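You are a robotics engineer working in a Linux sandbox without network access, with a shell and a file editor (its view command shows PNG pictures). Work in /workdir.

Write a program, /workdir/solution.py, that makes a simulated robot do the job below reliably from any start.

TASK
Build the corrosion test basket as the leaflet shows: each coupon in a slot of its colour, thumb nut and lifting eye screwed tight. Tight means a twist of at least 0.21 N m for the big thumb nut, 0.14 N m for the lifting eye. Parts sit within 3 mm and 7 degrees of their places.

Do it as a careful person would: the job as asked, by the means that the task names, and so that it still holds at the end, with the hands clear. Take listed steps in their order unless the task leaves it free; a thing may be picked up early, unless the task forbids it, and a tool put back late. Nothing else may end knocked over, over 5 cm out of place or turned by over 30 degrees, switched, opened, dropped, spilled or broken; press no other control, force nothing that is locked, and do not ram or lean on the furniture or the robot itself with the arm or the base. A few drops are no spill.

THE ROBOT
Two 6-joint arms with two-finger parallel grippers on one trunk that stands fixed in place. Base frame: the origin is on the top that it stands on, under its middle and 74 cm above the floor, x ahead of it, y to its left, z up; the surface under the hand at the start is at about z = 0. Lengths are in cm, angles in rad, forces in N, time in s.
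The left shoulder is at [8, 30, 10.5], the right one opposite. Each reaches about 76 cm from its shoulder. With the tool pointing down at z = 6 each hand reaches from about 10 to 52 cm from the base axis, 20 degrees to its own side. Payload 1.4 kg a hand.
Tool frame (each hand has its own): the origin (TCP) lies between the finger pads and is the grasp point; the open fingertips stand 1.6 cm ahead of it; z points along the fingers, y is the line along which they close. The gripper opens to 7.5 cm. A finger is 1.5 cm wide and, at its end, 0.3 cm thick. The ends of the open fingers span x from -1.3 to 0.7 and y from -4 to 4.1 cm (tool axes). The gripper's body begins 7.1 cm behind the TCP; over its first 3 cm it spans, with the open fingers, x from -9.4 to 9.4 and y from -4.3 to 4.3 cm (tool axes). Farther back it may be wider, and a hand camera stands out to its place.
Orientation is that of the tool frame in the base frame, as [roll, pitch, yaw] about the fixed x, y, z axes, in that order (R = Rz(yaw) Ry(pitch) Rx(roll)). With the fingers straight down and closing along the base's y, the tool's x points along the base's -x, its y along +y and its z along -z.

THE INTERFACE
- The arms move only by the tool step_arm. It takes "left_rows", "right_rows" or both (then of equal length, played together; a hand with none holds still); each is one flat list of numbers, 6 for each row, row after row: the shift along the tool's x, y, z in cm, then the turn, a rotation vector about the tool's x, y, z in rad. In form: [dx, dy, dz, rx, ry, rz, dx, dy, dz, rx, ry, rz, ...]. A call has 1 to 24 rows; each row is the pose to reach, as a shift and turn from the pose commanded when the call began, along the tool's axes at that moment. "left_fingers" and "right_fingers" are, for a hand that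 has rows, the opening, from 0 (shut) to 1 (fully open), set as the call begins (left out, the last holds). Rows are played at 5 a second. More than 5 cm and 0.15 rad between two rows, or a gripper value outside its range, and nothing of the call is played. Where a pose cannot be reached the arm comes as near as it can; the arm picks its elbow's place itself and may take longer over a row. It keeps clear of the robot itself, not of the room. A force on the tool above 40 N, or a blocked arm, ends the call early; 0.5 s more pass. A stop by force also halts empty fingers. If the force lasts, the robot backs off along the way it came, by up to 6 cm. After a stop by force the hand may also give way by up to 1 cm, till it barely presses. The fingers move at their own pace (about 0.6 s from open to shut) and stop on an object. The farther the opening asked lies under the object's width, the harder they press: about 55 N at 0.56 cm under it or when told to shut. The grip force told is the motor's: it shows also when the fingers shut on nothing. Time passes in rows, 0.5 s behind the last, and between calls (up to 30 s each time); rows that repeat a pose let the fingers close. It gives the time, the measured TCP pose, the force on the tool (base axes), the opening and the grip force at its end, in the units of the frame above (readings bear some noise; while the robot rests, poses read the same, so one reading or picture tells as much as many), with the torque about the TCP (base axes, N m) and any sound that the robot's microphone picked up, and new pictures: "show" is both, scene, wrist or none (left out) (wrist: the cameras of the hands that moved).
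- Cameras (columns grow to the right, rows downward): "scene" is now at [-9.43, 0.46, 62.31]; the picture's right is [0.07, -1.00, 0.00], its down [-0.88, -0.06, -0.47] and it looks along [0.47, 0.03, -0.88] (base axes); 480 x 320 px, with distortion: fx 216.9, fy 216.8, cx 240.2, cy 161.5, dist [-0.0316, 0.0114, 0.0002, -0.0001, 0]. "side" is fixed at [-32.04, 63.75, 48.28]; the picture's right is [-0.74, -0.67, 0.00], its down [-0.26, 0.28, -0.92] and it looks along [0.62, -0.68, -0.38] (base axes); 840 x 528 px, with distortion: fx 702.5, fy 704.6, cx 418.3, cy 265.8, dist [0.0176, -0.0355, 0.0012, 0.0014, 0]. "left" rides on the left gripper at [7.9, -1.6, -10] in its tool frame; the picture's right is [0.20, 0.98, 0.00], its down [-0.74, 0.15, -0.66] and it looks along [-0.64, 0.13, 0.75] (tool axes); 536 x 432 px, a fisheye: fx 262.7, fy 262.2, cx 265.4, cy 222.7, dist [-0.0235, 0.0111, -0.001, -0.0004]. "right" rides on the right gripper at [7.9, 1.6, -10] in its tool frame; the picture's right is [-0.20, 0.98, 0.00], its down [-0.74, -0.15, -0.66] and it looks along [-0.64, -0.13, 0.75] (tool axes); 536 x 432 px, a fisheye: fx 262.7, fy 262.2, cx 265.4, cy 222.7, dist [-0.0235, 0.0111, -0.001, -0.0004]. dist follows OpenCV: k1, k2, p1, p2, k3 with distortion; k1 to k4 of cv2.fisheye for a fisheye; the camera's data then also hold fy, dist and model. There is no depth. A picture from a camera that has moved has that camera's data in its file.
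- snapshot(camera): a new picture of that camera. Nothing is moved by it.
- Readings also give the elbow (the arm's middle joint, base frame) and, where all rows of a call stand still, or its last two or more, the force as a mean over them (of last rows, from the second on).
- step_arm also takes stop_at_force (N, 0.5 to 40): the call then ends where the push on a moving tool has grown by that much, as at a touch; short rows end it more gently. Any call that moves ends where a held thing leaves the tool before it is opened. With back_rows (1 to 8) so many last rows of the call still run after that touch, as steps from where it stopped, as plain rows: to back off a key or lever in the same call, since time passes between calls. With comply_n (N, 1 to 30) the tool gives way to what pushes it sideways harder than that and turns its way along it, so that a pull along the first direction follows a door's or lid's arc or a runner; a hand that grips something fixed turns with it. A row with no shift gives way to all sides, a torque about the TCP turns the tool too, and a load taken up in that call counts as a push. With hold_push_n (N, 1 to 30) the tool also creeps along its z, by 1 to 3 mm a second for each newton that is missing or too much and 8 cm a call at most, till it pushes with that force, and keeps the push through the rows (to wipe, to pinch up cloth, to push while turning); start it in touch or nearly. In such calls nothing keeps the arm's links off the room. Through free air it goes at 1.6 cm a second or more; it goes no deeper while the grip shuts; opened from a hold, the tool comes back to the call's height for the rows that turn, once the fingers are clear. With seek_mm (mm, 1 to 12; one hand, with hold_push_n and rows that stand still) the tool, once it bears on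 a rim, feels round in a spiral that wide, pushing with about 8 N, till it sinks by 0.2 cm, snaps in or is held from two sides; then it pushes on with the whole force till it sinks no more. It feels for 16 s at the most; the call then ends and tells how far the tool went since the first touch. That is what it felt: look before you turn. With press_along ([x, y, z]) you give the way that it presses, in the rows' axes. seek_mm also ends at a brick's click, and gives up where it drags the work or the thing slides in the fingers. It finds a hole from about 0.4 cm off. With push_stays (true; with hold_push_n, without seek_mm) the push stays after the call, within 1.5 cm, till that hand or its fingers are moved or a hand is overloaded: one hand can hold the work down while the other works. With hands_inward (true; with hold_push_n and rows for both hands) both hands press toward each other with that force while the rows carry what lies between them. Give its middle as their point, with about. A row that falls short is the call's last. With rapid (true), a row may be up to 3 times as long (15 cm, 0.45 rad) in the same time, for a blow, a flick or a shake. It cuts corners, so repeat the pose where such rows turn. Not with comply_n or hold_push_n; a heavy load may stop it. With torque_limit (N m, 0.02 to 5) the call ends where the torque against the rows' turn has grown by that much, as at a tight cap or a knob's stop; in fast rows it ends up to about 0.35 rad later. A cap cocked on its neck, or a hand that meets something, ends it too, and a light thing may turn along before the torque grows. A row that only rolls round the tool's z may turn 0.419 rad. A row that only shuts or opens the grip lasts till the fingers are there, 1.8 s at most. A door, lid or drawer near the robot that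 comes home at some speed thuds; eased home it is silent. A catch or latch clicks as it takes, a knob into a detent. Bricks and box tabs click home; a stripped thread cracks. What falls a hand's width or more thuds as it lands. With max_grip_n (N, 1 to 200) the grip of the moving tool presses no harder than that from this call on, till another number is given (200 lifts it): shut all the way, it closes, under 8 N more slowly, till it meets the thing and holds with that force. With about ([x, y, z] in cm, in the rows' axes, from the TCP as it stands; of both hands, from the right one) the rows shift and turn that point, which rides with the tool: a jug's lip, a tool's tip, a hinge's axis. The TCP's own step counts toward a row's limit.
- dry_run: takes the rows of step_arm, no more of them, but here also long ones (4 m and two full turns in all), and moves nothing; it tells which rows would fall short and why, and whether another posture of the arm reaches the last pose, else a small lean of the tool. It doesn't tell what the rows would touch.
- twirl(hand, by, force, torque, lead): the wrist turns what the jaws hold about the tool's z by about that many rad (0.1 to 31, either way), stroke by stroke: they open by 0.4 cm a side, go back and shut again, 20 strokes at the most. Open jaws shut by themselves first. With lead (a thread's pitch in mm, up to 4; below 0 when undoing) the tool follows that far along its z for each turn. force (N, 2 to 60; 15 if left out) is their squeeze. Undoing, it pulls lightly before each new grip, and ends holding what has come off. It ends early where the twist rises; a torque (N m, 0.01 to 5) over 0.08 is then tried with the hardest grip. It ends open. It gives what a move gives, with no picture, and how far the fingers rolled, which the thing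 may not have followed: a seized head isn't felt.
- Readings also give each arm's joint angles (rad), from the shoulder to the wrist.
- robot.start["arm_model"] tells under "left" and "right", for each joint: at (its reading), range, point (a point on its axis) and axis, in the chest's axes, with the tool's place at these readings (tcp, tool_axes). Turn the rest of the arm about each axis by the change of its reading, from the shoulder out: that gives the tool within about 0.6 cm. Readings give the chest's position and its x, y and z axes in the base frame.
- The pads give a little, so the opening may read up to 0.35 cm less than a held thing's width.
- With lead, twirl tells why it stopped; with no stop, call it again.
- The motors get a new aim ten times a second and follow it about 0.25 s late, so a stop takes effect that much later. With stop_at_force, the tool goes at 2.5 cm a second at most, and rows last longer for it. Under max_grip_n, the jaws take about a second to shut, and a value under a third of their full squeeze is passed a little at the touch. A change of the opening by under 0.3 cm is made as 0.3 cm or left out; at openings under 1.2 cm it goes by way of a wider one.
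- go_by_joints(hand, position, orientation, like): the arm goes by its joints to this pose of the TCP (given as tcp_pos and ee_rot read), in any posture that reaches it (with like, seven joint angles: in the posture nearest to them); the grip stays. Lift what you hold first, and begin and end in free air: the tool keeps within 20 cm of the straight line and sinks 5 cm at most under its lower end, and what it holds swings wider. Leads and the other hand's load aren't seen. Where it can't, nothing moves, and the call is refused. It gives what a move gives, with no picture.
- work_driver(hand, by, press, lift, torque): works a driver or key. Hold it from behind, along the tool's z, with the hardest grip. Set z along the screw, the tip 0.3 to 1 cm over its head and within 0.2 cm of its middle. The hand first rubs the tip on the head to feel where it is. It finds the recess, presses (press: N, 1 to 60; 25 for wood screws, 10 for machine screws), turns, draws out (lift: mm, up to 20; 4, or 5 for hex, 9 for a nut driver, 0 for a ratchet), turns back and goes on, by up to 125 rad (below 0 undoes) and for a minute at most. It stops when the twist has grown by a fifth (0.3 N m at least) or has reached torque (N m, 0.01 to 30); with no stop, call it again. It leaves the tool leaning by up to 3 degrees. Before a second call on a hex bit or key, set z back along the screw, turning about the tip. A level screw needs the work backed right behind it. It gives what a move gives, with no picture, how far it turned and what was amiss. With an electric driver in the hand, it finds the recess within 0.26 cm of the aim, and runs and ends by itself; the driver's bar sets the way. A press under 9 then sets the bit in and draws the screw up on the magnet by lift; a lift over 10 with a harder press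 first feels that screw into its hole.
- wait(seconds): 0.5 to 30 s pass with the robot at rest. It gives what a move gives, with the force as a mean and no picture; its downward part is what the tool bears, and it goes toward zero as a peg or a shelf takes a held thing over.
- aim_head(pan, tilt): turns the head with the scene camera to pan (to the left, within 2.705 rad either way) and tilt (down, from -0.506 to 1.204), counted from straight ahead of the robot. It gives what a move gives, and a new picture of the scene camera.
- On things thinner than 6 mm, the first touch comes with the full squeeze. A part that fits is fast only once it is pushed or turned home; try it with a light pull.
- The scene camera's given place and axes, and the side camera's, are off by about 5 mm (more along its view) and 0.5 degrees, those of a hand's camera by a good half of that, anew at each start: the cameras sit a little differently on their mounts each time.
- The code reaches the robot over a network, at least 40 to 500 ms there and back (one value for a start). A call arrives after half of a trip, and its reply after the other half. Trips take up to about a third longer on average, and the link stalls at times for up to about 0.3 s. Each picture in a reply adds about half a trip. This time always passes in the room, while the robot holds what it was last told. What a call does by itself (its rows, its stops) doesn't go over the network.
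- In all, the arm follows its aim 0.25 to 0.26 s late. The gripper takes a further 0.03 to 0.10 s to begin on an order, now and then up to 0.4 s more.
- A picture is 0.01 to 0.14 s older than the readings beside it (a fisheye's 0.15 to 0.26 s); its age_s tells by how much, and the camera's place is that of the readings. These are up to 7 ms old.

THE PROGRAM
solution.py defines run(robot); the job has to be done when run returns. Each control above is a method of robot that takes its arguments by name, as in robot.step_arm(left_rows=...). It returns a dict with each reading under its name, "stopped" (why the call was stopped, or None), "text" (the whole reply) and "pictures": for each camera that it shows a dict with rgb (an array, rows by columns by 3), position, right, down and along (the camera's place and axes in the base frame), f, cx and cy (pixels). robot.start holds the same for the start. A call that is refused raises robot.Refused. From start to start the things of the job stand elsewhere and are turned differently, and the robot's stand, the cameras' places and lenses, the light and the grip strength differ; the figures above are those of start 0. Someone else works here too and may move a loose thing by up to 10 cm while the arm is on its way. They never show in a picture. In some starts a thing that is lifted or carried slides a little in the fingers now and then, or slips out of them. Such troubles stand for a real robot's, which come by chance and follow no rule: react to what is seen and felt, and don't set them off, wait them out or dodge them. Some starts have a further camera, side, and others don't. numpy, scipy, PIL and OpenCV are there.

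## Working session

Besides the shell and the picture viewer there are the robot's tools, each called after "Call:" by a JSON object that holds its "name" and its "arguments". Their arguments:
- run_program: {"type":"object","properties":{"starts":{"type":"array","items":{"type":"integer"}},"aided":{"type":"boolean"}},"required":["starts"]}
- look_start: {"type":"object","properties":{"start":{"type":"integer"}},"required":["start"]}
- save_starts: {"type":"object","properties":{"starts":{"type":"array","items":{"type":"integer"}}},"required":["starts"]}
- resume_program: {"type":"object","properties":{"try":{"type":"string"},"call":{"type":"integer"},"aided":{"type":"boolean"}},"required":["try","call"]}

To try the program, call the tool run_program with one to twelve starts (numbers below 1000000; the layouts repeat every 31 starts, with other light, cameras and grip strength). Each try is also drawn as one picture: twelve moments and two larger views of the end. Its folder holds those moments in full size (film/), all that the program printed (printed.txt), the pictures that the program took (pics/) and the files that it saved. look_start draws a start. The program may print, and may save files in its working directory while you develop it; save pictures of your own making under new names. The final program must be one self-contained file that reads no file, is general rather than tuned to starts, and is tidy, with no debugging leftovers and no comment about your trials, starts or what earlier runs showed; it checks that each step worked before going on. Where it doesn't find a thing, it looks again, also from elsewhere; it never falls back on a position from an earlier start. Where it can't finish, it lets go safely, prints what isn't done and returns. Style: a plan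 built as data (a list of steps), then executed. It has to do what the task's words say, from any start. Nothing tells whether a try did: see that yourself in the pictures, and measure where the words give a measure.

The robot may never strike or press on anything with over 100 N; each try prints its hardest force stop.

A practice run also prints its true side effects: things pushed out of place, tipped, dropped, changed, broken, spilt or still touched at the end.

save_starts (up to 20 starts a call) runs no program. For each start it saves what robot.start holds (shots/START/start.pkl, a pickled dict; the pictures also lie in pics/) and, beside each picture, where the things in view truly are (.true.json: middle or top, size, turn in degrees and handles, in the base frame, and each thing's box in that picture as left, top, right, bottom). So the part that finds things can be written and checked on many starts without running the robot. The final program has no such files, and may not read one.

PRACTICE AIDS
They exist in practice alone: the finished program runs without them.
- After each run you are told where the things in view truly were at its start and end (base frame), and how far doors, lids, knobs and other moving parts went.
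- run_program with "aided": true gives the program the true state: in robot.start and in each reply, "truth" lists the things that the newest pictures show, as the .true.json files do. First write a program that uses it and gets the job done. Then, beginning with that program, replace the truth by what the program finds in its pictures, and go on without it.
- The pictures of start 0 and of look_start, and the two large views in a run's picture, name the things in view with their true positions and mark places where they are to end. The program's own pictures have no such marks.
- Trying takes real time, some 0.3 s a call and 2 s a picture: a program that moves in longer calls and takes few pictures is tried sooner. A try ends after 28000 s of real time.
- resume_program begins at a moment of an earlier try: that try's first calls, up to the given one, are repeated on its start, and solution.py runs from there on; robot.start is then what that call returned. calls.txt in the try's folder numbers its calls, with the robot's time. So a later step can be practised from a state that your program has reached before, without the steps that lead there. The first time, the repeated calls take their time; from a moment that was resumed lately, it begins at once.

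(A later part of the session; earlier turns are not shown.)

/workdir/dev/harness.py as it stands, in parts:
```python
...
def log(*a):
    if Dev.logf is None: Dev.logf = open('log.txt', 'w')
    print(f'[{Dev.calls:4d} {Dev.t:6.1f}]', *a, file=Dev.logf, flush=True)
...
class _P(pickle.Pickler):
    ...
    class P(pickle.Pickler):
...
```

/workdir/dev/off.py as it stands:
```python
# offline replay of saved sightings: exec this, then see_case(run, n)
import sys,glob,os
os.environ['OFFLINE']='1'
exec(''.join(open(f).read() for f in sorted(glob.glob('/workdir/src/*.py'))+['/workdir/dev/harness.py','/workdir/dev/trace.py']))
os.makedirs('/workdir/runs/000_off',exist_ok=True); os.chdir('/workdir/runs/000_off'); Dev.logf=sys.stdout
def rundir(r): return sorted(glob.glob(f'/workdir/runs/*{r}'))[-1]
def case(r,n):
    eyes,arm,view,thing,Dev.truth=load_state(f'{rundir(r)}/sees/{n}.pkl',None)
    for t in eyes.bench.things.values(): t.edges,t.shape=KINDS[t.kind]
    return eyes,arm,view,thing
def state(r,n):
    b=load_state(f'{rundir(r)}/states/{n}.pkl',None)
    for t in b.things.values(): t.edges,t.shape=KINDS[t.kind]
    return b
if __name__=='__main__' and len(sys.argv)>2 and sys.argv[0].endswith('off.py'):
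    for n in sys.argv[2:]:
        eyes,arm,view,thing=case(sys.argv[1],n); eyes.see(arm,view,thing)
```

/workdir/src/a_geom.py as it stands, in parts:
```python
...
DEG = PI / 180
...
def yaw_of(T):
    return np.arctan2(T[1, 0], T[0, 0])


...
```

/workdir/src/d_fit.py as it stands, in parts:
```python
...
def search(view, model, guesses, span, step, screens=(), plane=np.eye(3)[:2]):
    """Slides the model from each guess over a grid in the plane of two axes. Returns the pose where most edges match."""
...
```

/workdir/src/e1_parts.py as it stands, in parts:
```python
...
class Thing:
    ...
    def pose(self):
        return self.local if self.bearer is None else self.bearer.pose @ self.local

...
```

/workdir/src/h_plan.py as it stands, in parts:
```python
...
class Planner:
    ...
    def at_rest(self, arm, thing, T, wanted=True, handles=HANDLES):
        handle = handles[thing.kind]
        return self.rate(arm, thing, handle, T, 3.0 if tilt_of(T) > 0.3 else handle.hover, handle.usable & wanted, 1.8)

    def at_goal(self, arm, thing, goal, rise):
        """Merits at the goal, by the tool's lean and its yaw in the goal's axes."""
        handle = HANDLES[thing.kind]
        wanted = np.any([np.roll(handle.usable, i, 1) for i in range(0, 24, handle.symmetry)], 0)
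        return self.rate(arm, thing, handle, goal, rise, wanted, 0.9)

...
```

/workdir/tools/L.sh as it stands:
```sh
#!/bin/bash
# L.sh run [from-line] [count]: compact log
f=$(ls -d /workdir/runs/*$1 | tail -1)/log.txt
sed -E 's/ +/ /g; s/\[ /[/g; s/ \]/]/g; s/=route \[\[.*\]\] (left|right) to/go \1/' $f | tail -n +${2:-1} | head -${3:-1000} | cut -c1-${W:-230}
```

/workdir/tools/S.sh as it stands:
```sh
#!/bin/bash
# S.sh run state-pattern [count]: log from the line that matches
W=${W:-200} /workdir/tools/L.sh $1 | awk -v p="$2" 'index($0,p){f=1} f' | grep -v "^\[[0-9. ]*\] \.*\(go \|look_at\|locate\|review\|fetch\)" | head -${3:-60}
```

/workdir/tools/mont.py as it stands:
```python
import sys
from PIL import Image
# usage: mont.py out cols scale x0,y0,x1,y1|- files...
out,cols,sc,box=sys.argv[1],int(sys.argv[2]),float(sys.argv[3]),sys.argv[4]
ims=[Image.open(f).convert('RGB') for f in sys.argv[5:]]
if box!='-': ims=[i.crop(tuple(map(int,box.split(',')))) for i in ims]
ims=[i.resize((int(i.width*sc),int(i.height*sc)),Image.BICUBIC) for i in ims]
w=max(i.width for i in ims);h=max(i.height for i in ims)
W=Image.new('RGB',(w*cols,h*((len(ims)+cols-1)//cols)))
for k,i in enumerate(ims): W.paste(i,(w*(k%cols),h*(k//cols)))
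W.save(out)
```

View /workdir/scratch/a.png

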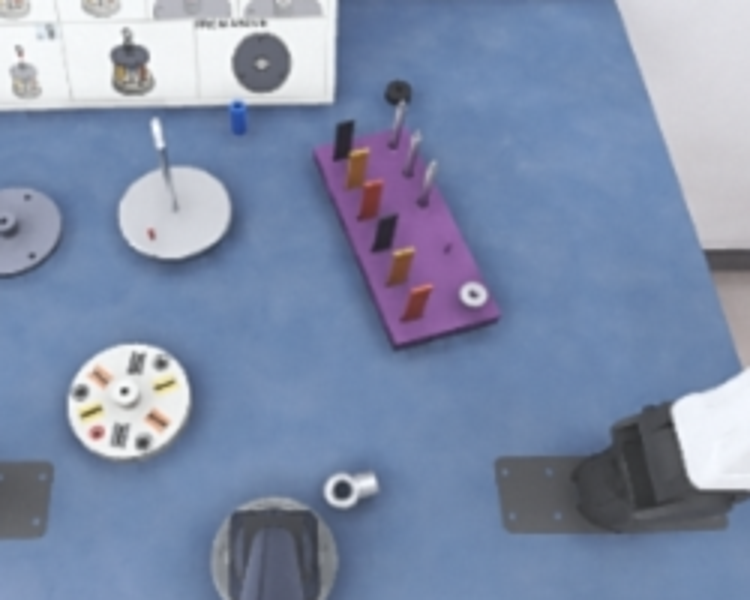

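```bash
cd /workdir && W=200 tools/L.sh 025_start11 | sed -n '/151 299.1\] ...go/,$p' | grep -v in_hand | head -8; ls runs/025_start11/pics | grep png | tail -22 | tr '\n' ' '; cat > scratch/t9.py <<'E'
exec(open('/workdir/dev/off.py').read())
b=state('025_start11',134); P=b.planner
t=b.things['coupon 3']; st=b.plan[5]; goal=b.things['carrier'].pose@st.seat
print(goal[:3,3],yaw_of(goal)/DEG)
for arm in b.arms:
    pl=P.at_goal(arm,t,goal,2.2); pk=P.at_rest(arm,t,t.pose)
    print(arm.side); print(pl[:,[0,12]].T); print(pk[:,[0,12]].T)
E
python3 scratch/t9.py
```

```text
[151 299.1] ...go left [33.18 5.83 12.22] lean 45
[153 302.5] ...=see False left coupon 3 est [31.54 7.61 4.97] yaw 169.8 tilt 5.2 inhand [4.63 0.02 5.63] TRUE [31.9, 6.7, 8.5] z0 5.0 yaw -11.0 tilt 3
[153 302.5] fit79 sight_foot share 0.07 n 14 moved [0.01 -0.06 -0.01 0. 0.02 0.03]
[153 302.5] ...=see False left foot est [33.02 11.03 0.09] yaw -129.0 tilt 0.3 TRUE [27.8, 7.2, 7.6] z0 -0.1 yaw -108.0 tilt 3
[153 302.5] ...go left [35.93 13.09 13.62] lean 45
[155 307.7] ...=see True left coupon 3 est [35.42 13.39 5.37] yaw 170.9 tilt 1.8 inhand [4.4 -0.02 5.72] TRUE [35.7, 12.5, 8.8] z0 5.3 yaw -10.0 tilt 2
[155 307.7] fit84 sight_foot share 0.09 n 11 moved [-0.15 0.2 -0.05 -0. 0.17 1.06]
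[155 307.7] ...=see False left foot est [33.02 11.03 0.09] yaw -129.0 tilt 0.3 TRUE [27.5, 7.4, 7.4] z0 0.0 yaw -108.0 tilt 0
147_right.png 153_right.png 161_right.png 164_right.png 165_scene.png 171_left.png 176_left.png 185_left.png 188_left.png 190_left.png 192_left.png 194_left.png 196_left.png 199_left.png 201_left.png 203_left.png 205_left.png 207_left.png 210_left.png 212_left.png 214_left.png 216_left.png [36.68 10.29  1.99] -9.533349730889144
left
[[0.   0.   0.   0.   0.   0.   2.31 2.56 2.51 2.32 2.01 1.19 0.02 0.   0.   0.08 0.  ]
 [0.   0.   0.   0.   0.   0.   0.   0.   0.   0.   0.   0.   0.   0.   0.   0.   0.  ]]
[[0.   0.   0.   0.   0.   0.   0.   0.   0.   0.   0.   0.   0.   0.   0.   0.   0.  ]
 [0.   0.   0.   0.   0.   0.   0.   0.   0.   0.   0.   0.   2.34 2.29 2.25 2.21 2.16]]
right
[[0.   0.   0.   0.   0.   0.   0.   0.   0.   0.   0.   0.   0.   0.   0.   0.08 0.  ]
 [0.   0.   0.   0.   0.   0.   0.   0.   0.   0.   0.   0.   0.   0.   0.   0.   0.  ]]
[[0.   0.   0.   0.   2.   2.35 2.6  2.56 2.51 2.47 2.43 2.38 2.34 2.29 2.25 2.21 2.16]
 [2.09 2.3  2.43 2.32 2.16 1.99 1.82 0.   0.   0.   0.   0.   0.   0.   0.   0.   0.  ]]
```

```bash
cd /workdir && python3 tools/mont.py scratch/a.png 2 1.3 - runs/025_start11/pics/185_left.png runs/025_start11/pics/188_left.png runs/025_start11/pics/176_left.png runs/025_start11/film/09*.png; sed -n 143,155p runs/025_start11/calls.txt | cut -c1-100
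```

```text
143 281.3 s step_arm
144 285.9 s step_arm
145 286.0 s snapshot
146 289.4 s step_arm
147 290.7 s step_arm
148 292.9 s step_arm
149 295.1 s step_arm
150 297.9 s step_arm
151 299.1 s step_arm
152 302.5 s step_arm
153 302.5 s snapshot
154 307.7 s step_arm
155 307.8 s snapshot
```

View /workdir/scratch/a.png

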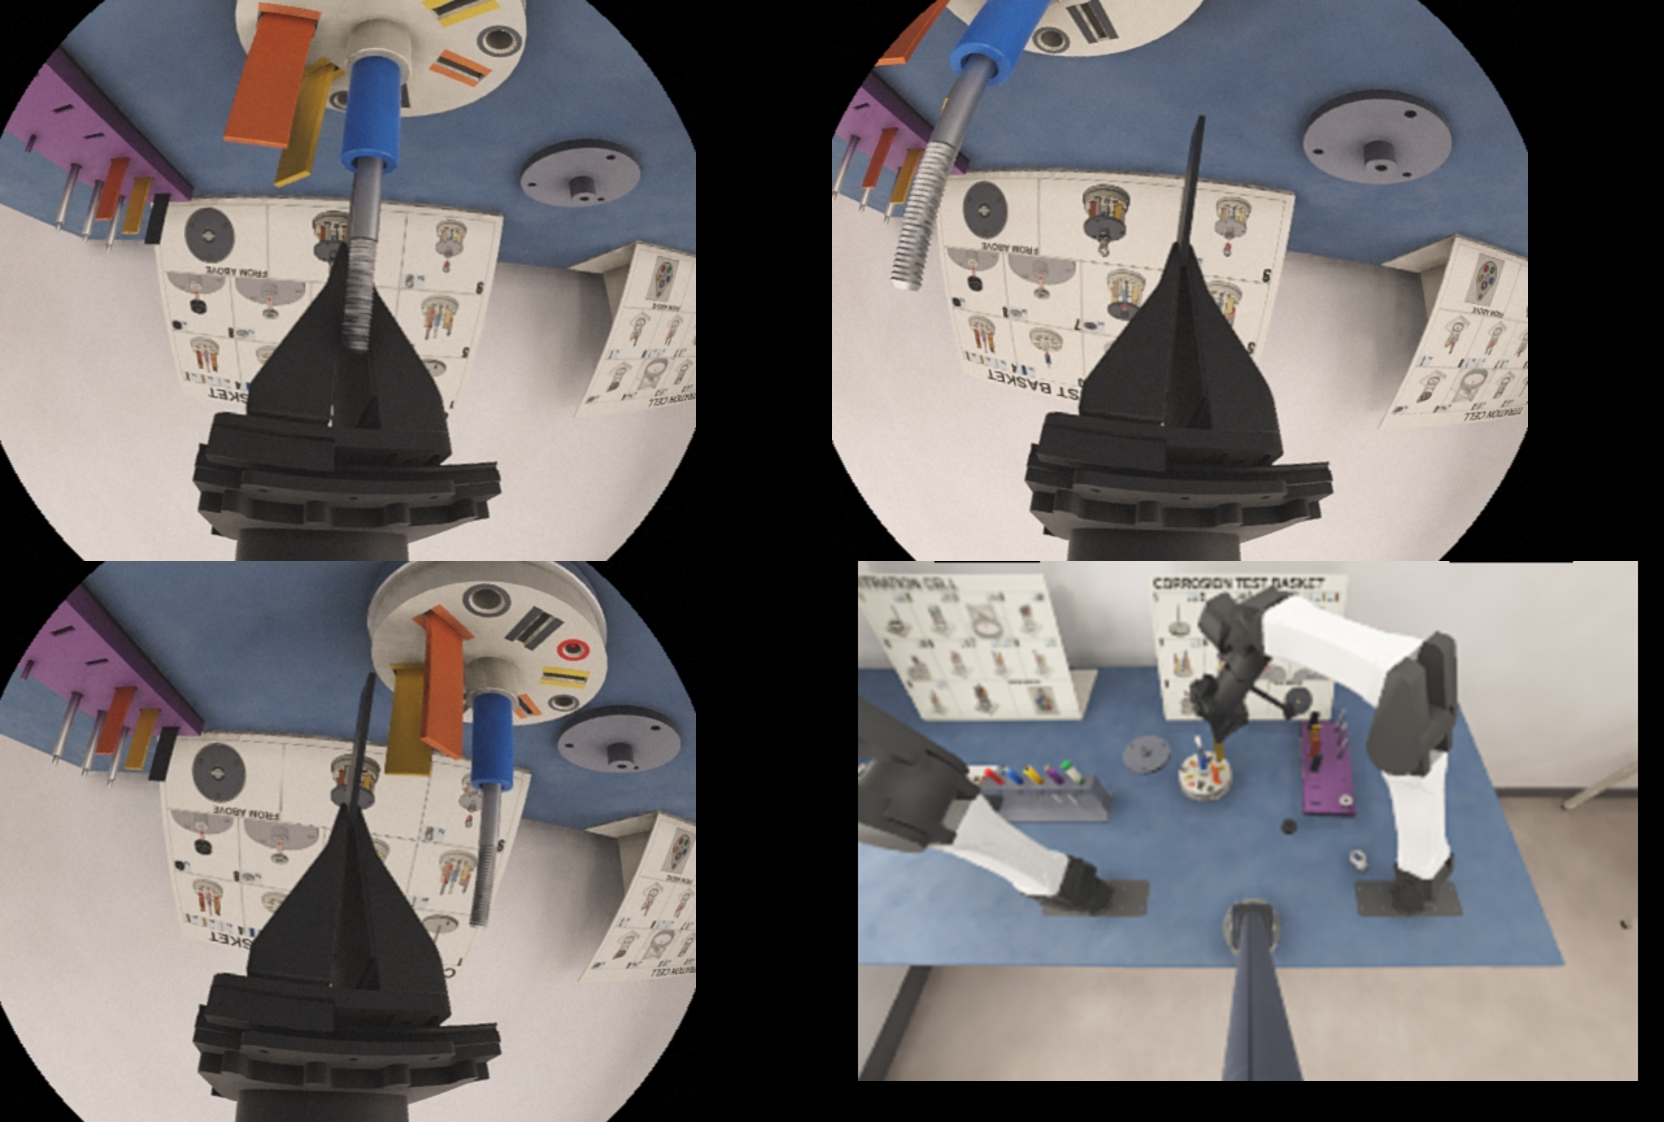

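```bash
cd /workdir && cat tools/fits.py; python3 tools/fits.py 025_start18 208 213 218 207
```

```text
import sys,glob
from PIL import Image
run=sorted(glob.glob(f'/workdir/runs/*{sys.argv[1]}*'))[-1]; ids=[]
for a in sys.argv[2:]:
    ids+=list(range(int(a.split('-')[0]),int(a.split('-')[-1])+1))
import os
ims=[Image.open(f'{run}/fits/{i:03d}.jpg') for i in ids if os.path.exists(f'{run}/fits/{i:03d}.jpg')]
S=400 if len(ims)>6 else 520; cols=4 if len(ims)>6 else 3
for i in ims: i.thumbnail((S,S))
rows=[ims[k:k+cols] for k in range(0,len(ims),cols)]
W=Image.new('RGB',(max(sum(i.width for i in r) for r in rows),sum(max(i.height for i in r) for r in rows))); y=0
for r in rows:
    x=0
    for i in r: W.paste(i,(x,y)); x+=i.width
    y+=max(i.height for i in r)
W.save('/workdir/scratch/a.png')
```

View /workdir/scratch/a.png

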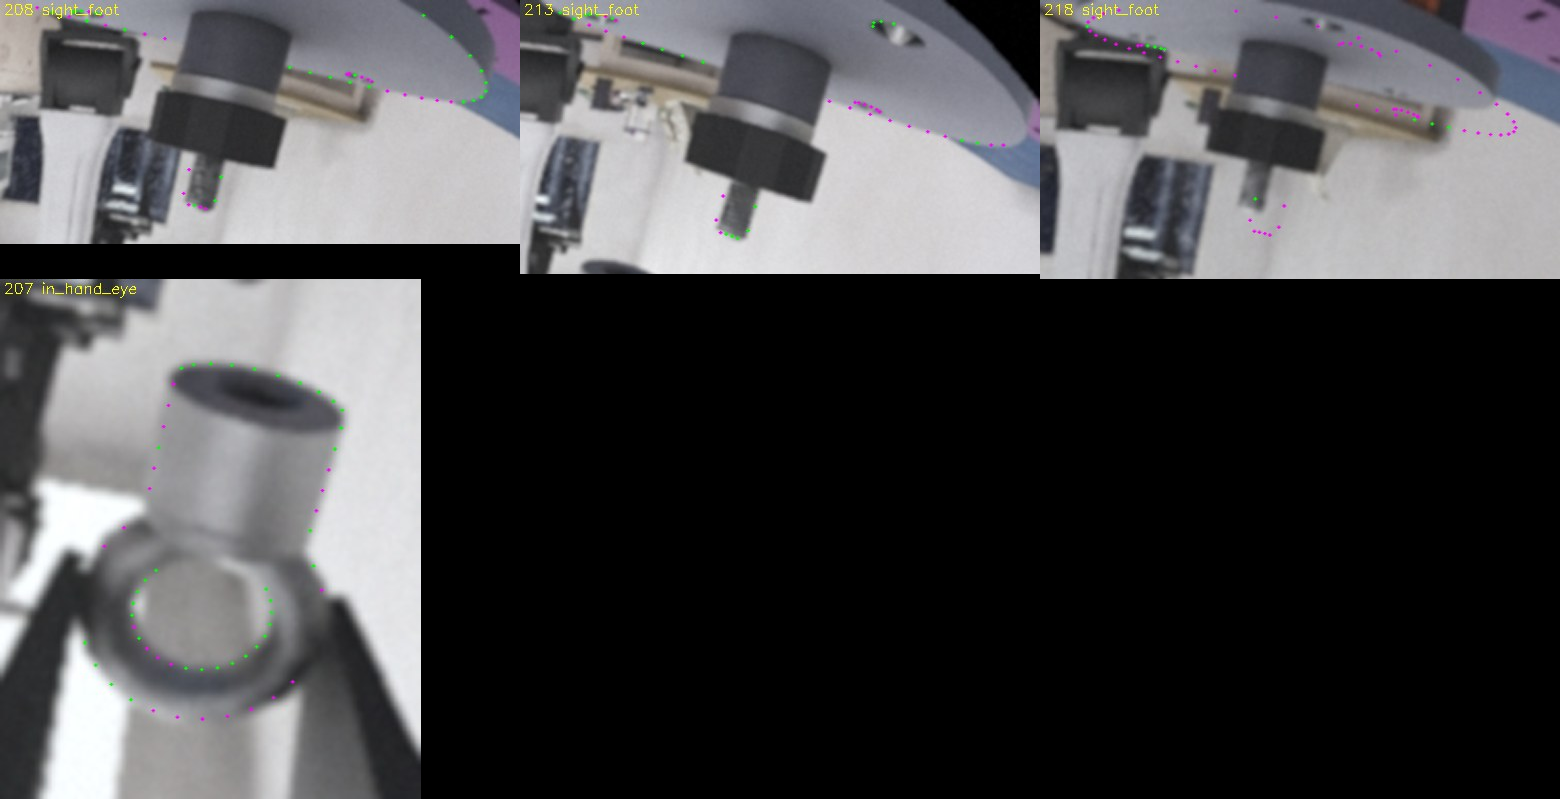

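```bash
cd /workdir && W=190 tools/S.sh 025_start18 "fit coupon 1" 75 | grep -v "in_hand\|fit[0-9]"; 
```

```text
[98 205.2] STATE 98 fit coupon 1
[98 205.2] fit <fit coupon 1>
[99 205.2] ..pick coupon 1 grip(2.3 right) carrier
[104 225.5] ...=see True right rack est [32.6 -13.02 -0.01] yaw 5.1 tilt 0.0
[105 228.4] ...=settle None miss [-0.13 -0.02 -0.09] rot [-0.06 0.18 0.22] droop [0 0 0 0 0 0]
[106 230.3] ...=settle None miss [0.03 0. -0.05] rot [-0.33 0. -0.23] droop [0 0 0 0 0 0]
[107 232.5] ...=fingers None tcp [21.95 -11.56 7.39] lean 35 gap 0.23 F [0. -0.7 -0.5] lag [2 -5 2 -2 -4 -7]
[108 234.6] ..=pick None tcp [22.06 -11.62 10.35] lean 35 gap 0.2 F [0.7 0.3 -0.7] lag [5 -4 0 -4 -1 -10]
[108 234.6] .insert coupon 1 <fit coupon 1>
[108 234.6] ..take_aim coupon 1 1.40
[110 237.7] ...=see True right coupon 1 est [17.05 -1.94 4.82] yaw 62.7 tilt 0.4 inhand [3.48 -0.02 6.07] TRUE [15.5, -2.3, 7.4] z0 3.9 yaw -118.0 tilt 3
[110 237.7] ...=see True right foot est [18.1 1.56 0.12] yaw -117.6 tilt 0.1 TRUE [16.6, 1.3, 7.4] z0 0.0 yaw -117.0 tilt 0
[113 244.1] ..=settle None miss [0.03 0.17 -0.02] rot [0.01 -0.19 -0.21] droop [0 4 -1 10 1 -4]
[114 246.4] ..=push_to 0.37 to 0.40 rel [0.24 0.01 0.77 0.07 -0.36 -0.1] F [0.9 -0.1 2.5]
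[115 248.1] ..=push_to 1.15 to -0.45 rel [0.29 -0.05 0.7 0.31 -1.16 -0.06] F [-1.6 -2.4 8.3]
[115 248.1] TROUBLE the coupon 1 does not go home
[115 248.1] recover <fit coupon 1>
[116 249.8] fit <fit coupon 1>
[116 249.8] .insert coupon 1 <fit coupon 1>
[116 249.8] ..take_aim coupon 1 1.40
[118 251.3] ...=see True right coupon 1 est [16.99 -1.95 4.67] yaw 62.4 tilt 0.8 inhand [3.48 -0.03 6.06] TRUE [15.4, -2.3, 7.4] z0 3.9 yaw -118.0 tilt 3
[118 251.3] ...=see True right foot est [18.11 1.49 0.06] yaw -117.6 tilt 0.1 TRUE [16.6, 1.3, 7.4] z0 0.0 yaw -117.0 tilt 0
[121 257.7] ..=settle None miss [0.18 0.17 -0.13] rot [-0.22 -0.37 -0.13] droop [8 5 -1 22 -1 -11]
[122 259.8] ..=push_to 0.41 to 0.40 rel [0.26 0.08 0.81 -0.05 -0.37 -0.01] F [0.3 1.4 1.8]
[123 261.4] ..=push_to 1.19 to -0.45 rel [0.37 0.03 0.74 0.05 -1.23 0.1] F [-0.5 -1.2 7.8]
[123 261.4] TROUBLE the coupon 1 does not go home
[123 261.4] recover <fit coupon 1>
[124 263.1] fit <fit coupon 1>
[124 263.1] .insert coupon 1 <fit coupon 1>
[124 263.1] ..take_aim coupon 1 1.40
[126 264.6] ...=see True right coupon 1 est [16.56 -2.27 4.49] yaw 62.6 tilt 1.6 inhand [3.46 -0.03 6.06] TRUE [15.1, -2.6, 7.2] z0 3.7 yaw -118.0 tilt 4
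[126 264.6] ...=see True right foot est [17.99 1.53 0.06] yaw -117.4 tilt 0.0 TRUE [16.6, 1.3, 7.4] z0 0.0 yaw -117.0 tilt 0
[129 270.9] ..=settle None miss [0.1 0.17 0.04] rot [0.08 -0.5 -0.1] droop [5 3 0 31 8 -9]
[130 273.2] ..=push_to 0.38 to 0.40 rel [0.22 0. 0.78 -0.02 -0.73 -0.02] F [1.6 0.6 1.8]
[131 274.9] ..=push_to 1.19 to -0.45 rel [0.3 -0.01 0.74 0.12 -1.12 -0.15] F [-1.4 -1.7 6.8]
[131 274.9] TROUBLE the coupon 1 does not go home
[131 274.9] recover <fit coupon 1>
[132 276.5] fit <fit coupon 1>
[132 276.5] .insert coupon 1 <fit coupon 1>
[132 276.5] ..take_aim coupon 1 1.40
[134 278.0] ...=see True right coupon 1 est [15.84 -2.86 4.3] yaw 62.2 tilt 4.5 inhand [4.03 0.04 5.92] TRUE [14.6, -2.7, 7.2] z0 3.7 yaw -118.0 tilt 4
[134 278.0] ...=see True right foot est [18.09 1.53 0.07] yaw -117.6 tilt 0.0 TRUE [16.6, 1.3, 7.4] z0 0.0 yaw -117.0 tilt 0
[137 284.5] ..=settle None miss [-0.25 -0.28 -0.11] rot [-0.1 0.61 0.22] droop [5 4 1 16 2 -8]
[138 286.5] ..=push_to 0.11 to 0.40 rel [-0.23 0.14 0.51 0.3 0.49 0.02] F [-0.4 -0.7 3.4]
[139 288.0] ..=push_to 0.94 to -0.45 rel [-0.12 0.21 0.49 0.32 -0.19 0.19] F [-0.5 -1.9 6.1]
[139 288.0] .let_go coupon 1
[141 290.3] ..=fingers None tcp [16.02 -2.15 9.63] lean 38 gap 1.19 F [0.7 0. 0.1] lag [6 5 1 14 1 -7]
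[143 292.2] ..=see True right foot est [18.03 1.61 0.04] yaw -117.4 tilt 0.1 TRUE [16.6, 1.3, 7.4] z0 0.0 yaw -117.0 tilt 0
[143 292.2] .=see True right coupon 1 est [16.37 -1.59 1.94] yaw 62.6 tilt 0.1 local [3.6 0. 0.4 0. 0. 180.01] TRUE [14.9, -1.8, 5.5] z0 2.0 yaw -118.0 tilt 0
[143 292.2] STATE 143 fit coupon 2
[143 292.2] fit <fit coupon 2>
```

```bash
cd /workdir && W=190 tools/S.sh 025_start25 "fit keeper" 45 | grep -v "fit[0-9]" | head -24; for s in 0 7 18 29 11 25 1 2; do echo "== $s"; for k in foot carrier keeper sleeve nut eye; do grep -E "=see .* $k est" runs/025_start$s/log.txt | grep -v "inhand\|local" | sed -E 's/.*TRUE (\[[^]]*\]).*/\1/' | uniq | head -4 | tr '\n' ' '; echo -n "| "; done; echo; done
```

```text
[318 593.6] STATE 318 fit keeper
[318 593.6] fit <fit keeper>
[319 593.6] ..pick keeper grip(2.4 left) foot
[324 613.3] ...=see True left keeper est [39.1 29.37 -0.28] yaw 128.1 tilt 0.4 TRUE [38.8, 30.3, 1.2] z0 0.0 yaw 10.0 tilt 0
[326 617.5] ...=settle None miss [0.01 0.05 0.05] rot [-0.16 -0.18 0.03] droop [-2 -1 -2 -2 2 0]
[327 619.7] ...=fingers None tcp [39.13 29.77 2.5] lean 20 gap 2.29 F [0.2 0.5 -0.2] lag [-5 0 -3 -3 3 1]
[328 621.6] ! step_arm stopped in row 7 (left hand): the held thing left the tool; the commanded pose is now the measured one | stopped in row 7 (left hand): the held thing left the tool; th
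[328 621.6] TROUBLE the left arm was stopped: stopped in row 7 (left hand): the held thing left the tool; the commanded pose is now the measured one
[328 621.6] recover <fit keeper>
[331 628.3] ...=see True left keeper est [38.93 29.46 -0.22] yaw 128.1 tilt 0.2 TRUE [38.6, 30.4, 1.2] z0 0.0 yaw 10.0 tilt 0
[331 628.3] fit <fit keeper>
[332 628.3] ..pick keeper grip(2.4 left) foot
[334 630.8] ...=see True left keeper est [38.88 29.39 -0.23] yaw 128.1 tilt 0.2 TRUE [38.6, 30.4, 1.2] z0 0.0 yaw 10.0 tilt 0
[335 633.2] ...=settle None miss [-0.12 0.05 0.04] rot [-0.04 0.05 0.01] droop [0 0 0 0 0 0]
[337 637.1] ...=settle None miss [0.11 -0.08 -0.12] rot [-0.02 0.07 0.07] droop [2 -4 2 2 -1 -1]
[338 639.5] ...=fingers None tcp [38.67 29.34 2.38] lean 20 gap 2.29 F [-0.5 0.3 0.3] lag [3 -7 3 3 -2 -2]
[339 641.5] ..=pick None tcp [38.66 29.31 5.14] lean 20 gap 2.29 F [0.7 0.6 -1.8] lag [3 -14 -5 2 -1 0]
[339 641.5] .insert keeper <fit keeper>
[339 641.5] ..take_aim keeper 5.70
[342 649.0] ...=see True left keeper est [9.02 -4.16 15.65] yaw 23.5 tilt 0.3 inhand [0.86 -0. 3.07] TRUE [9.8, -4.0, 16.6] z0 15.3 yaw -95.0 tilt 1
[342 649.0] ...=see True left foot est [15.36 -0.51 0.17] yaw 143.1 tilt 0.8 TRUE [16.0, 0.0, 7.4] z0 0.0 yaw 144.0 tilt 0
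[346 657.0] ..=settle None miss [0.09 0.1 -0.13] rot [-0.23 0.14 -0.07] droop [1 -2 -7 6 -7 1]
[347 659.0] ..=push_to 0.01 to 4.70 rel [-0.02 -0.06 4.71 0.14 -0.03 -0.06] F [0. -0.1 -0.8]
[348 660.8] ..=push_to -0.04 to 2.20 rel [0.01 -0.09 2.16 0.14 -0.03 0.06] F [-0.1 0. -1.5]
== 0
[16.5, 8.7, 7.4] [14.1, 6.0, 7.4] | [27.5, 26.7, 1.8] | [41.9, 24.7, 1.2] | [23.6, -25.2, 2.0] | [39.6, -28.3, 0.7] | [28.5, 1.8, 0.8] | 
== 7
[25.0, 2.0, 7.4] [17.2, 5.0, 7.4] | [18.4, 19.9, 1.8] [18.6, 20.3, 1.8] | [39.5, 11.8, 1.2] | [18.9, -10.4, 2.0] | [36.6, 0.9, 0.7] | [29.4, 13.2, 0.8] | 
== 18
[14.4, 4.9, 7.4] [16.6, 1.3, 7.4] [17.0, 1.3, 7.4] | [22.4, 29.1, 1.8] [15.7, 28.6, 1.8] | [38.0, 28.8, 1.2] | [14.1, -6.9, 2.0] | [27.0, 3.5, 0.7] | [36.1, -1.4, 0.8] [31.6, 1.3, 0.8] [31.6, 1.2, 0.9] | 
== 29
[36.6, 10.3, 7.4] | [14.9, 13.4, 1.8] | [34.9, 28.2, 1.2] | [49.2, 3.6, 2.0] | [54.1, -15.4, 0.7] | [6.5, -6.7, 0.8] | 
== 11
[36.6, 0.0, 7.4] [33.1, 10.3, 7.4] [27.8, 7.2, 7.6] [27.5, 7.4, 7.4] | [18.5, 9.8, 1.8] | [40.7, 25.2, 1.2] | [14.2, -10.5, 2.0] | [21.1, -7.9, 0.7] | [13.5, -21.5, 0.8] | 
== 25
[17.1, 11.0, 7.4] [16.0, 0.0, 7.4] | [21.7, 29.2, 1.8] | [38.8, 30.3, 1.2] [38.6, 30.4, 1.2] | [18.3, -14.5, 2.0] | [30.1, 15.7, 0.7] | [34.8, 5.9, 0.8] | 
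== 1
[21.1, 18.2, 7.4] [27.3, 11.9, 7.4] | [41.5, 16.2, 1.8] | [47.9, 35.9, 1.2] | [37.0, -21.5, 2.0] | [38.9, -29.8, 0.7] | [9.9, -0.6, 0.8] | 
== 2
[43.4, 4.0, 7.4] [17.9, 1.4, 7.4] | [25.3, 33.2, 1.8] | [38.5, 33.0, 1.2] | [33.1, 12.0, 2.0] | [17.0, 17.6, 0.7] | [26.4, 19.0, 0.8] | 
```

```bash
cd /workdir && W=190 tools/S.sh 025_start18 "take_aim coupon 1" 8; ids=$(tools/S.sh 025_start18 "take_aim coupon 1" 8 | grep -o "fit[0-9]* in_hand" | grep -o "[0-9]*" | tr '\n' ' '); python3 tools/fits.py 025_start18 $ids; cat dev/t2.py
```

```text
[108 234.6] ..take_aim coupon 1 1.40
[110 237.7] fit51 in_hand_coupon1 share 0.73 n 22 moved [-0.05 0. -0. 0.11 0.01 -0.25]
[110 237.7] fit52 in_hand_coupon1 share 0.76 n 22 moved [-0.05 0.02 0.01 0.41 0.41 -0.51]
[110 237.7] fit53 in_hand_coupon1 share 0.73 n 22 moved [-0.05 0. -0. 0.11 0.01 -0.25]
[110 237.7] fit54 in_hand_coupon1 share 0.76 n 22 moved [-0.05 0.02 0.01 0.41 0.41 -0.51]
[110 237.7] ...=see True right coupon 1 est [17.05 -1.94 4.82] yaw 62.7 tilt 0.4 inhand [3.48 -0.02 6.07] TRUE [15.5, -2.3, 7.4] z0 3.9 yaw -118.0 tilt 3
[110 237.7] fit55 sight_foot share 0.89 n 193 moved [0.2 0.01 0.26 0.14 0.06 -0.28]
[110 237.7] ...=see True right foot est [18.1 1.56 0.12] yaw -117.6 tilt 0.1 TRUE [16.6, 1.3, 7.4] z0 0.0 yaw -117.0 tilt 0
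exec(open('/workdir/dev/off.py').read())
Dev.logf=open('/dev/null','w')
res=[]
def fit(*a,**k):
    f=_fit(*a,**k); res.append((f.share,f.count,tw(inv(a[2])@f.pose),f.pose)); return f
for r in sys.argv[1:]:
  for n in sorted(int(os.path.basename(f)[:-4]) for f in glob.glob(rundir(r)+'/sees/*.pkl')):
    eyes,arm,view,thing=case(r,n)
    if thing.bearer is arm:
        res.clear(); L=thing.local; t0=time.time(); F=arm.pose@pose(PAD); ok=eyes.see(arm,view,thing); t=nearest_truth(thing)
        print(r[-6:],n,thing.name[:8],'lean %.0f'%(180-tilt_of(arm.pose)/DEG),ok,' '.join('%.2f/%d'%x[:2] for x in res),tw(inv(pose(PAD))@thing.local@inv(L)@pose(PAD)),'tilt %.1f true %s'%(tilt_of(thing.pose)/DEG,t['tilt']),'%.1fs'%(time.time()-t0))
```

View /workdir/scratch/a.png

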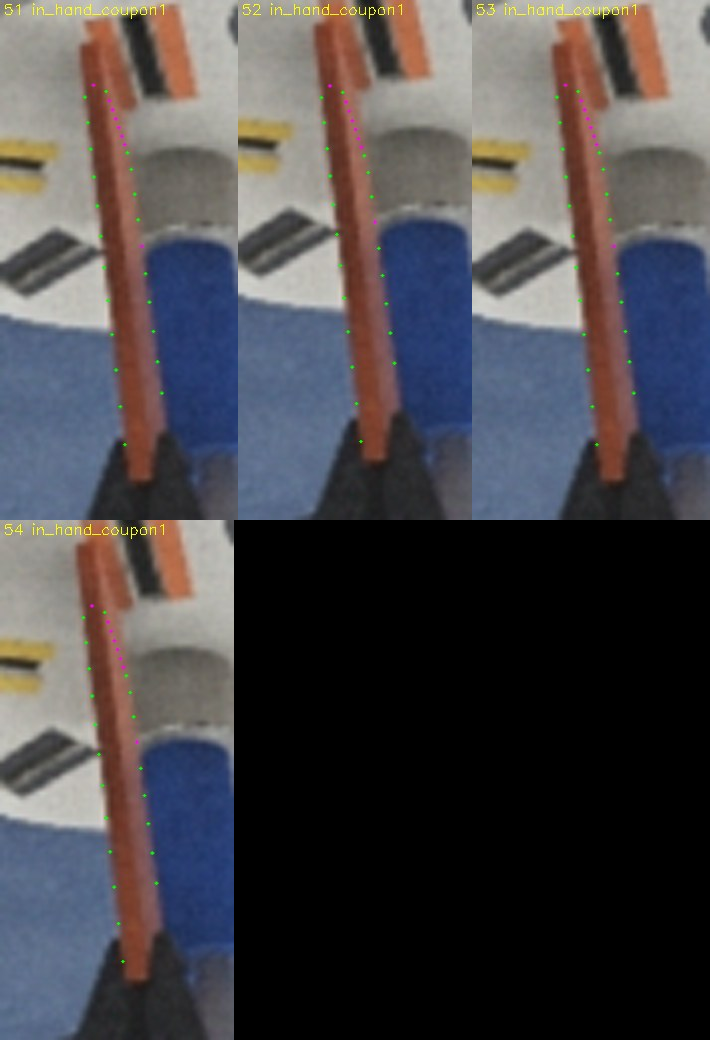

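```bash
cd /workdir && cat > tools/inhand.py <<'E'
import re,sys,glob
for f in sorted(sum((glob.glob(f'/workdir/runs/{a}*/log.txt') for a in sys.argv[1:]),[])):
    n=0
    for l in open(f):
        m=re.search(r'\[ *(\d+).*=see (\w+) (\w+) (.*) est \[(.*?)\] yaw (\S+) tilt (\S+) inhand \[(.*?)\] TRUE \[(.*?)\] z0 (\S+) yaw (\S+) tilt (\S+)',l)
        if m:
            n+=1; z=float(m[5].split()[2]); dz=float(m[10])-z; dt=float(m[12])-float(m[7])
            if m[2]=='False' or (float(m[7])<50 and (abs(dz)>.42 or float(m[12])>=3)) or abs(dt)>2.5: print(f.split('/')[-2],m[1],m[2],m[4],'dz %.2f tilt est %s true %s'%(dz,m[7],m[12]),'inhand',m[8])
    print(f.split('/')[-2],n,'in-hand looks')
E
python3 tools/inhand.py 020 025
```

```text
020_start0 5 in-hand looks
020_start18 3 in-hand looks
020_start3 15 in-hand looks
020_start7 33 True foot dz -0.56 tilt est 1.3 true 2 inhand  3.68 -0.03 11.57
020_start7 53 True carrier dz -0.47 tilt est 0.6 true 1 inhand -0.99 -0.01  3.53
020_start7 82 True sleeve dz -0.06 tilt est 5.0 true 0 inhand  1.61 -0.    3.61
020_start7 3 in-hand looks
025_start0 115 False coupon 1 dz -0.08 tilt est 0.7 true 1 inhand 1.98 0.   7.18
025_start0 132 False coupon 2 dz -0.02 tilt est 0.1 true 0 inhand 1.54 0.   6.88
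025_start0 173 False coupon 4 dz 0.04 tilt est 0.4 true 1 inhand 1.11 0.   6.89
025_start0 193 False coupon 5 dz 0.03 tilt est 0.3 true 1 inhand 1.19 0.   7.23
025_start0 209 False coupon 6 dz -0.15 tilt est 0.2 true 0 inhand 1.12 0.   7.16
025_start0 15 in-hand looks
025_start1 120 False coupon 1 dz -0.09 tilt est 0.4 true 1 inhand 0.92 0.   7.02
025_start1 8 in-hand looks
025_start11 32 True foot dz -0.82 tilt est 4.4 true 5 inhand  4.63  0.04 11.23
025_start11 153 False coupon 3 dz 0.03 tilt est 5.2 true 3 inhand 4.63 0.02 5.63
025_start11 22 in-hand looks
025_start18 110 True coupon 1 dz -0.92 tilt est 0.4 true 3 inhand  3.48 -0.02  6.07
025_start18 118 True coupon 1 dz -0.77 tilt est 0.8 true 3 inhand  3.48 -0.03  6.06
025_start18 126 True coupon 1 dz -0.79 tilt est 1.6 true 4 inhand  3.46 -0.03  6.06
025_start18 134 True coupon 1 dz -0.60 tilt est 4.5 true 4 inhand 4.03 0.04 5.92
025_start18 171 False coupon 3 dz -0.24 tilt est 0.6 true 2 inhand 1.1  0.   7.12
025_start18 193 False coupon 4 dz -0.23 tilt est 0.4 true 0 inhand 1.11 0.   6.97
025_start18 212 False coupon 5 dz -0.18 tilt est 0.5 true 1 inhand 1.12 0.   6.85
025_start18 234 False coupon 6 dz -0.16 tilt est 0.8 true 0 inhand -0.62  0.    6.86
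025_start18 535 True eye dz 0.13 tilt est 0.8 true 3 inhand  3.3  -0.02  1.  
025_start18 537 True eye dz 0.14 tilt est 2.4 true 3 inhand  3.32 -0.04  0.92
025_start18 539 True eye dz 0.18 tilt est 2.5 true 3 inhand  3.33 -0.04  0.89
025_start18 541 True eye dz 0.11 tilt est 0.8 true 6 inhand  3.34 -0.04  0.87
025_start18 543 True eye dz 0.12 tilt est 0.8 true 5 inhand  3.35 -0.05  0.84
025_start18 545 True eye dz 0.22 tilt est 1.1 true 5 inhand  3.34 -0.05  0.85
025_start18 547 True eye dz 0.12 tilt est 0.3 true 5 inhand  3.35 -0.05  0.84
025_start18 549 True eye dz 0.07 tilt est 0.4 true 5 inhand  3.35 -0.05  0.83
025_start18 551 True eye dz 0.13 tilt est 0.9 true 5 inhand  3.35 -0.05  0.84
025_start18 37 in-hand looks
025_start2 35 True foot dz -0.86 tilt est 3.1 true 2 inhand  4.43 -0.04 11.59
025_start2 54 True carrier dz -0.83 tilt est 0.6 true 2 inhand -1.12  0.01  3.49
025_start2 129 False coupon 2 dz -0.25 tilt est 0.3 true 1 inhand 1.03 0.   6.81
025_start2 147 False coupon 3 dz -0.10 tilt est 0.3 true 1 inhand 1.63 0.   6.95
025_start2 154 False coupon 3 dz -0.07 tilt est 1.0 true 1 inhand 1.63 0.   6.95
025_start2 175 False coupon 4 dz -0.06 tilt est 0.5 true 1 inhand 0.68 0.   7.12
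025_start2 193 False coupon 5 dz -0.07 tilt est 0.3 true 0 inhand 1.21 0.   7.13
025_start2 211 False coupon 6 dz -0.16 tilt est 0.3 true 1 inhand 1.81 0.   7.07
025_start2 259 False guard rod 3 dz -0.24 tilt est 0.6 true 1 inhand 1.2  0.   7.25
025_start2 16 in-hand looks
025_start25 94 False coupon 1 dz -0.14 tilt est 0.2 true 1 inhand 0.95 0.   7.05
025_start25 133 False coupon 3 dz -0.17 tilt est 0.6 true 1 inhand 1.08 0.   7.02
025_start25 140 False coupon 3 dz -0.15 tilt est 0.8 true 1 inhand 1.08 0.   7.02
025_start25 206 False coupon 6 dz 0.10 tilt est 0.2 true 0 inhand 1.63 0.   6.86
025_start25 213 False coupon 6 dz 0.14 tilt est 0.8 true 1 inhand 1.63 0.   6.86
025_start25 273 True guard rod 1 dz -0.30 tilt est 3.8 true 1 inhand 2.21 0.02 6.69
025_start25 17 in-hand looks
025_start29 0 in-hand looks
025_start7 1 in-hand looks
```

```bash
cd /workdir && grep -E "^\[ *(115|173|209) .*in_hand" runs/025_start0/log.txt | cut -c1-120; python3 tools/fits.py 025_start0 $(grep -E "^\[ *(115|173|209) .*in_hand" runs/025_start0/log.txt | grep -o "fit[0-9]*" | tr -d 'fit' | sed -n '1p;2p;5p;6p;9p;10p')
```

```text
[ 115  258.6]   fit47 in_hand_coupon1 share 0.00 n 0 moved [0. 0. 0. 0. 0. 0.]
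[ 115  258.6]   fit48 in_hand_coupon1 share 0.00 n 0 moved [0. 0. 0. 0. 0. 0.]
[ 115  258.6]   fit49 in_hand_coupon1 share 0.00 n 0 moved [0. 0. 0. 0. 0. 0.]
[ 115  258.6]   fit50 in_hand_coupon1 share 0.00 n 0 moved [0. 0. 0. 0. 0. 0.]
[ 173  365.2]   fit78 in_hand_coupon4 share 0.00 n 0 moved [0. 0. 0. 0. 0. 0.]
[ 173  365.2]   fit79 in_hand_coupon4 share 0.00 n 0 moved [0. 0. 0. 0. 0. 0.]
[ 173  365.2]   fit80 in_hand_coupon4 share 0.00 n 0 moved [0. 0. 0. 0. 0. 0.]
[ 173  365.2]   fit81 in_hand_coupon4 share 0.00 n 0 moved [0. 0. 0. 0. 0. 0.]
[ 209  427.9]   fit97 in_hand_coupon6 share 0.00 n 0 moved [0. 0. 0. 0. 0. 0.]
[ 209  427.9]   fit98 in_hand_coupon6 share 0.00 n 0 moved [0. 0. 0. 0. 0. 0.]
[ 209  427.9]   fit99 in_hand_coupon6 share 0.00 n 0 moved [0. 0. 0. 0. 0. 0.]
[ 209  427.9]   fit100 in_hand_coupon6 share 0.00 n 0 moved [0. 0. 0. 0. 0. 0.]Traceback (most recent call last):
  File "/workdir/tools/fits.py", line 11, in <module>
    W=Image.new('RGB',(max(sum(i.width for i in r) for r in rows),sum(max(i.height for i in r) for r in rows))); y=0
                       ~~~^^^^^^^^^^^^^^^^^^^^^^^^^^^^^^^^^^^^^^^
ValueError: max() iterable argument is empty
```

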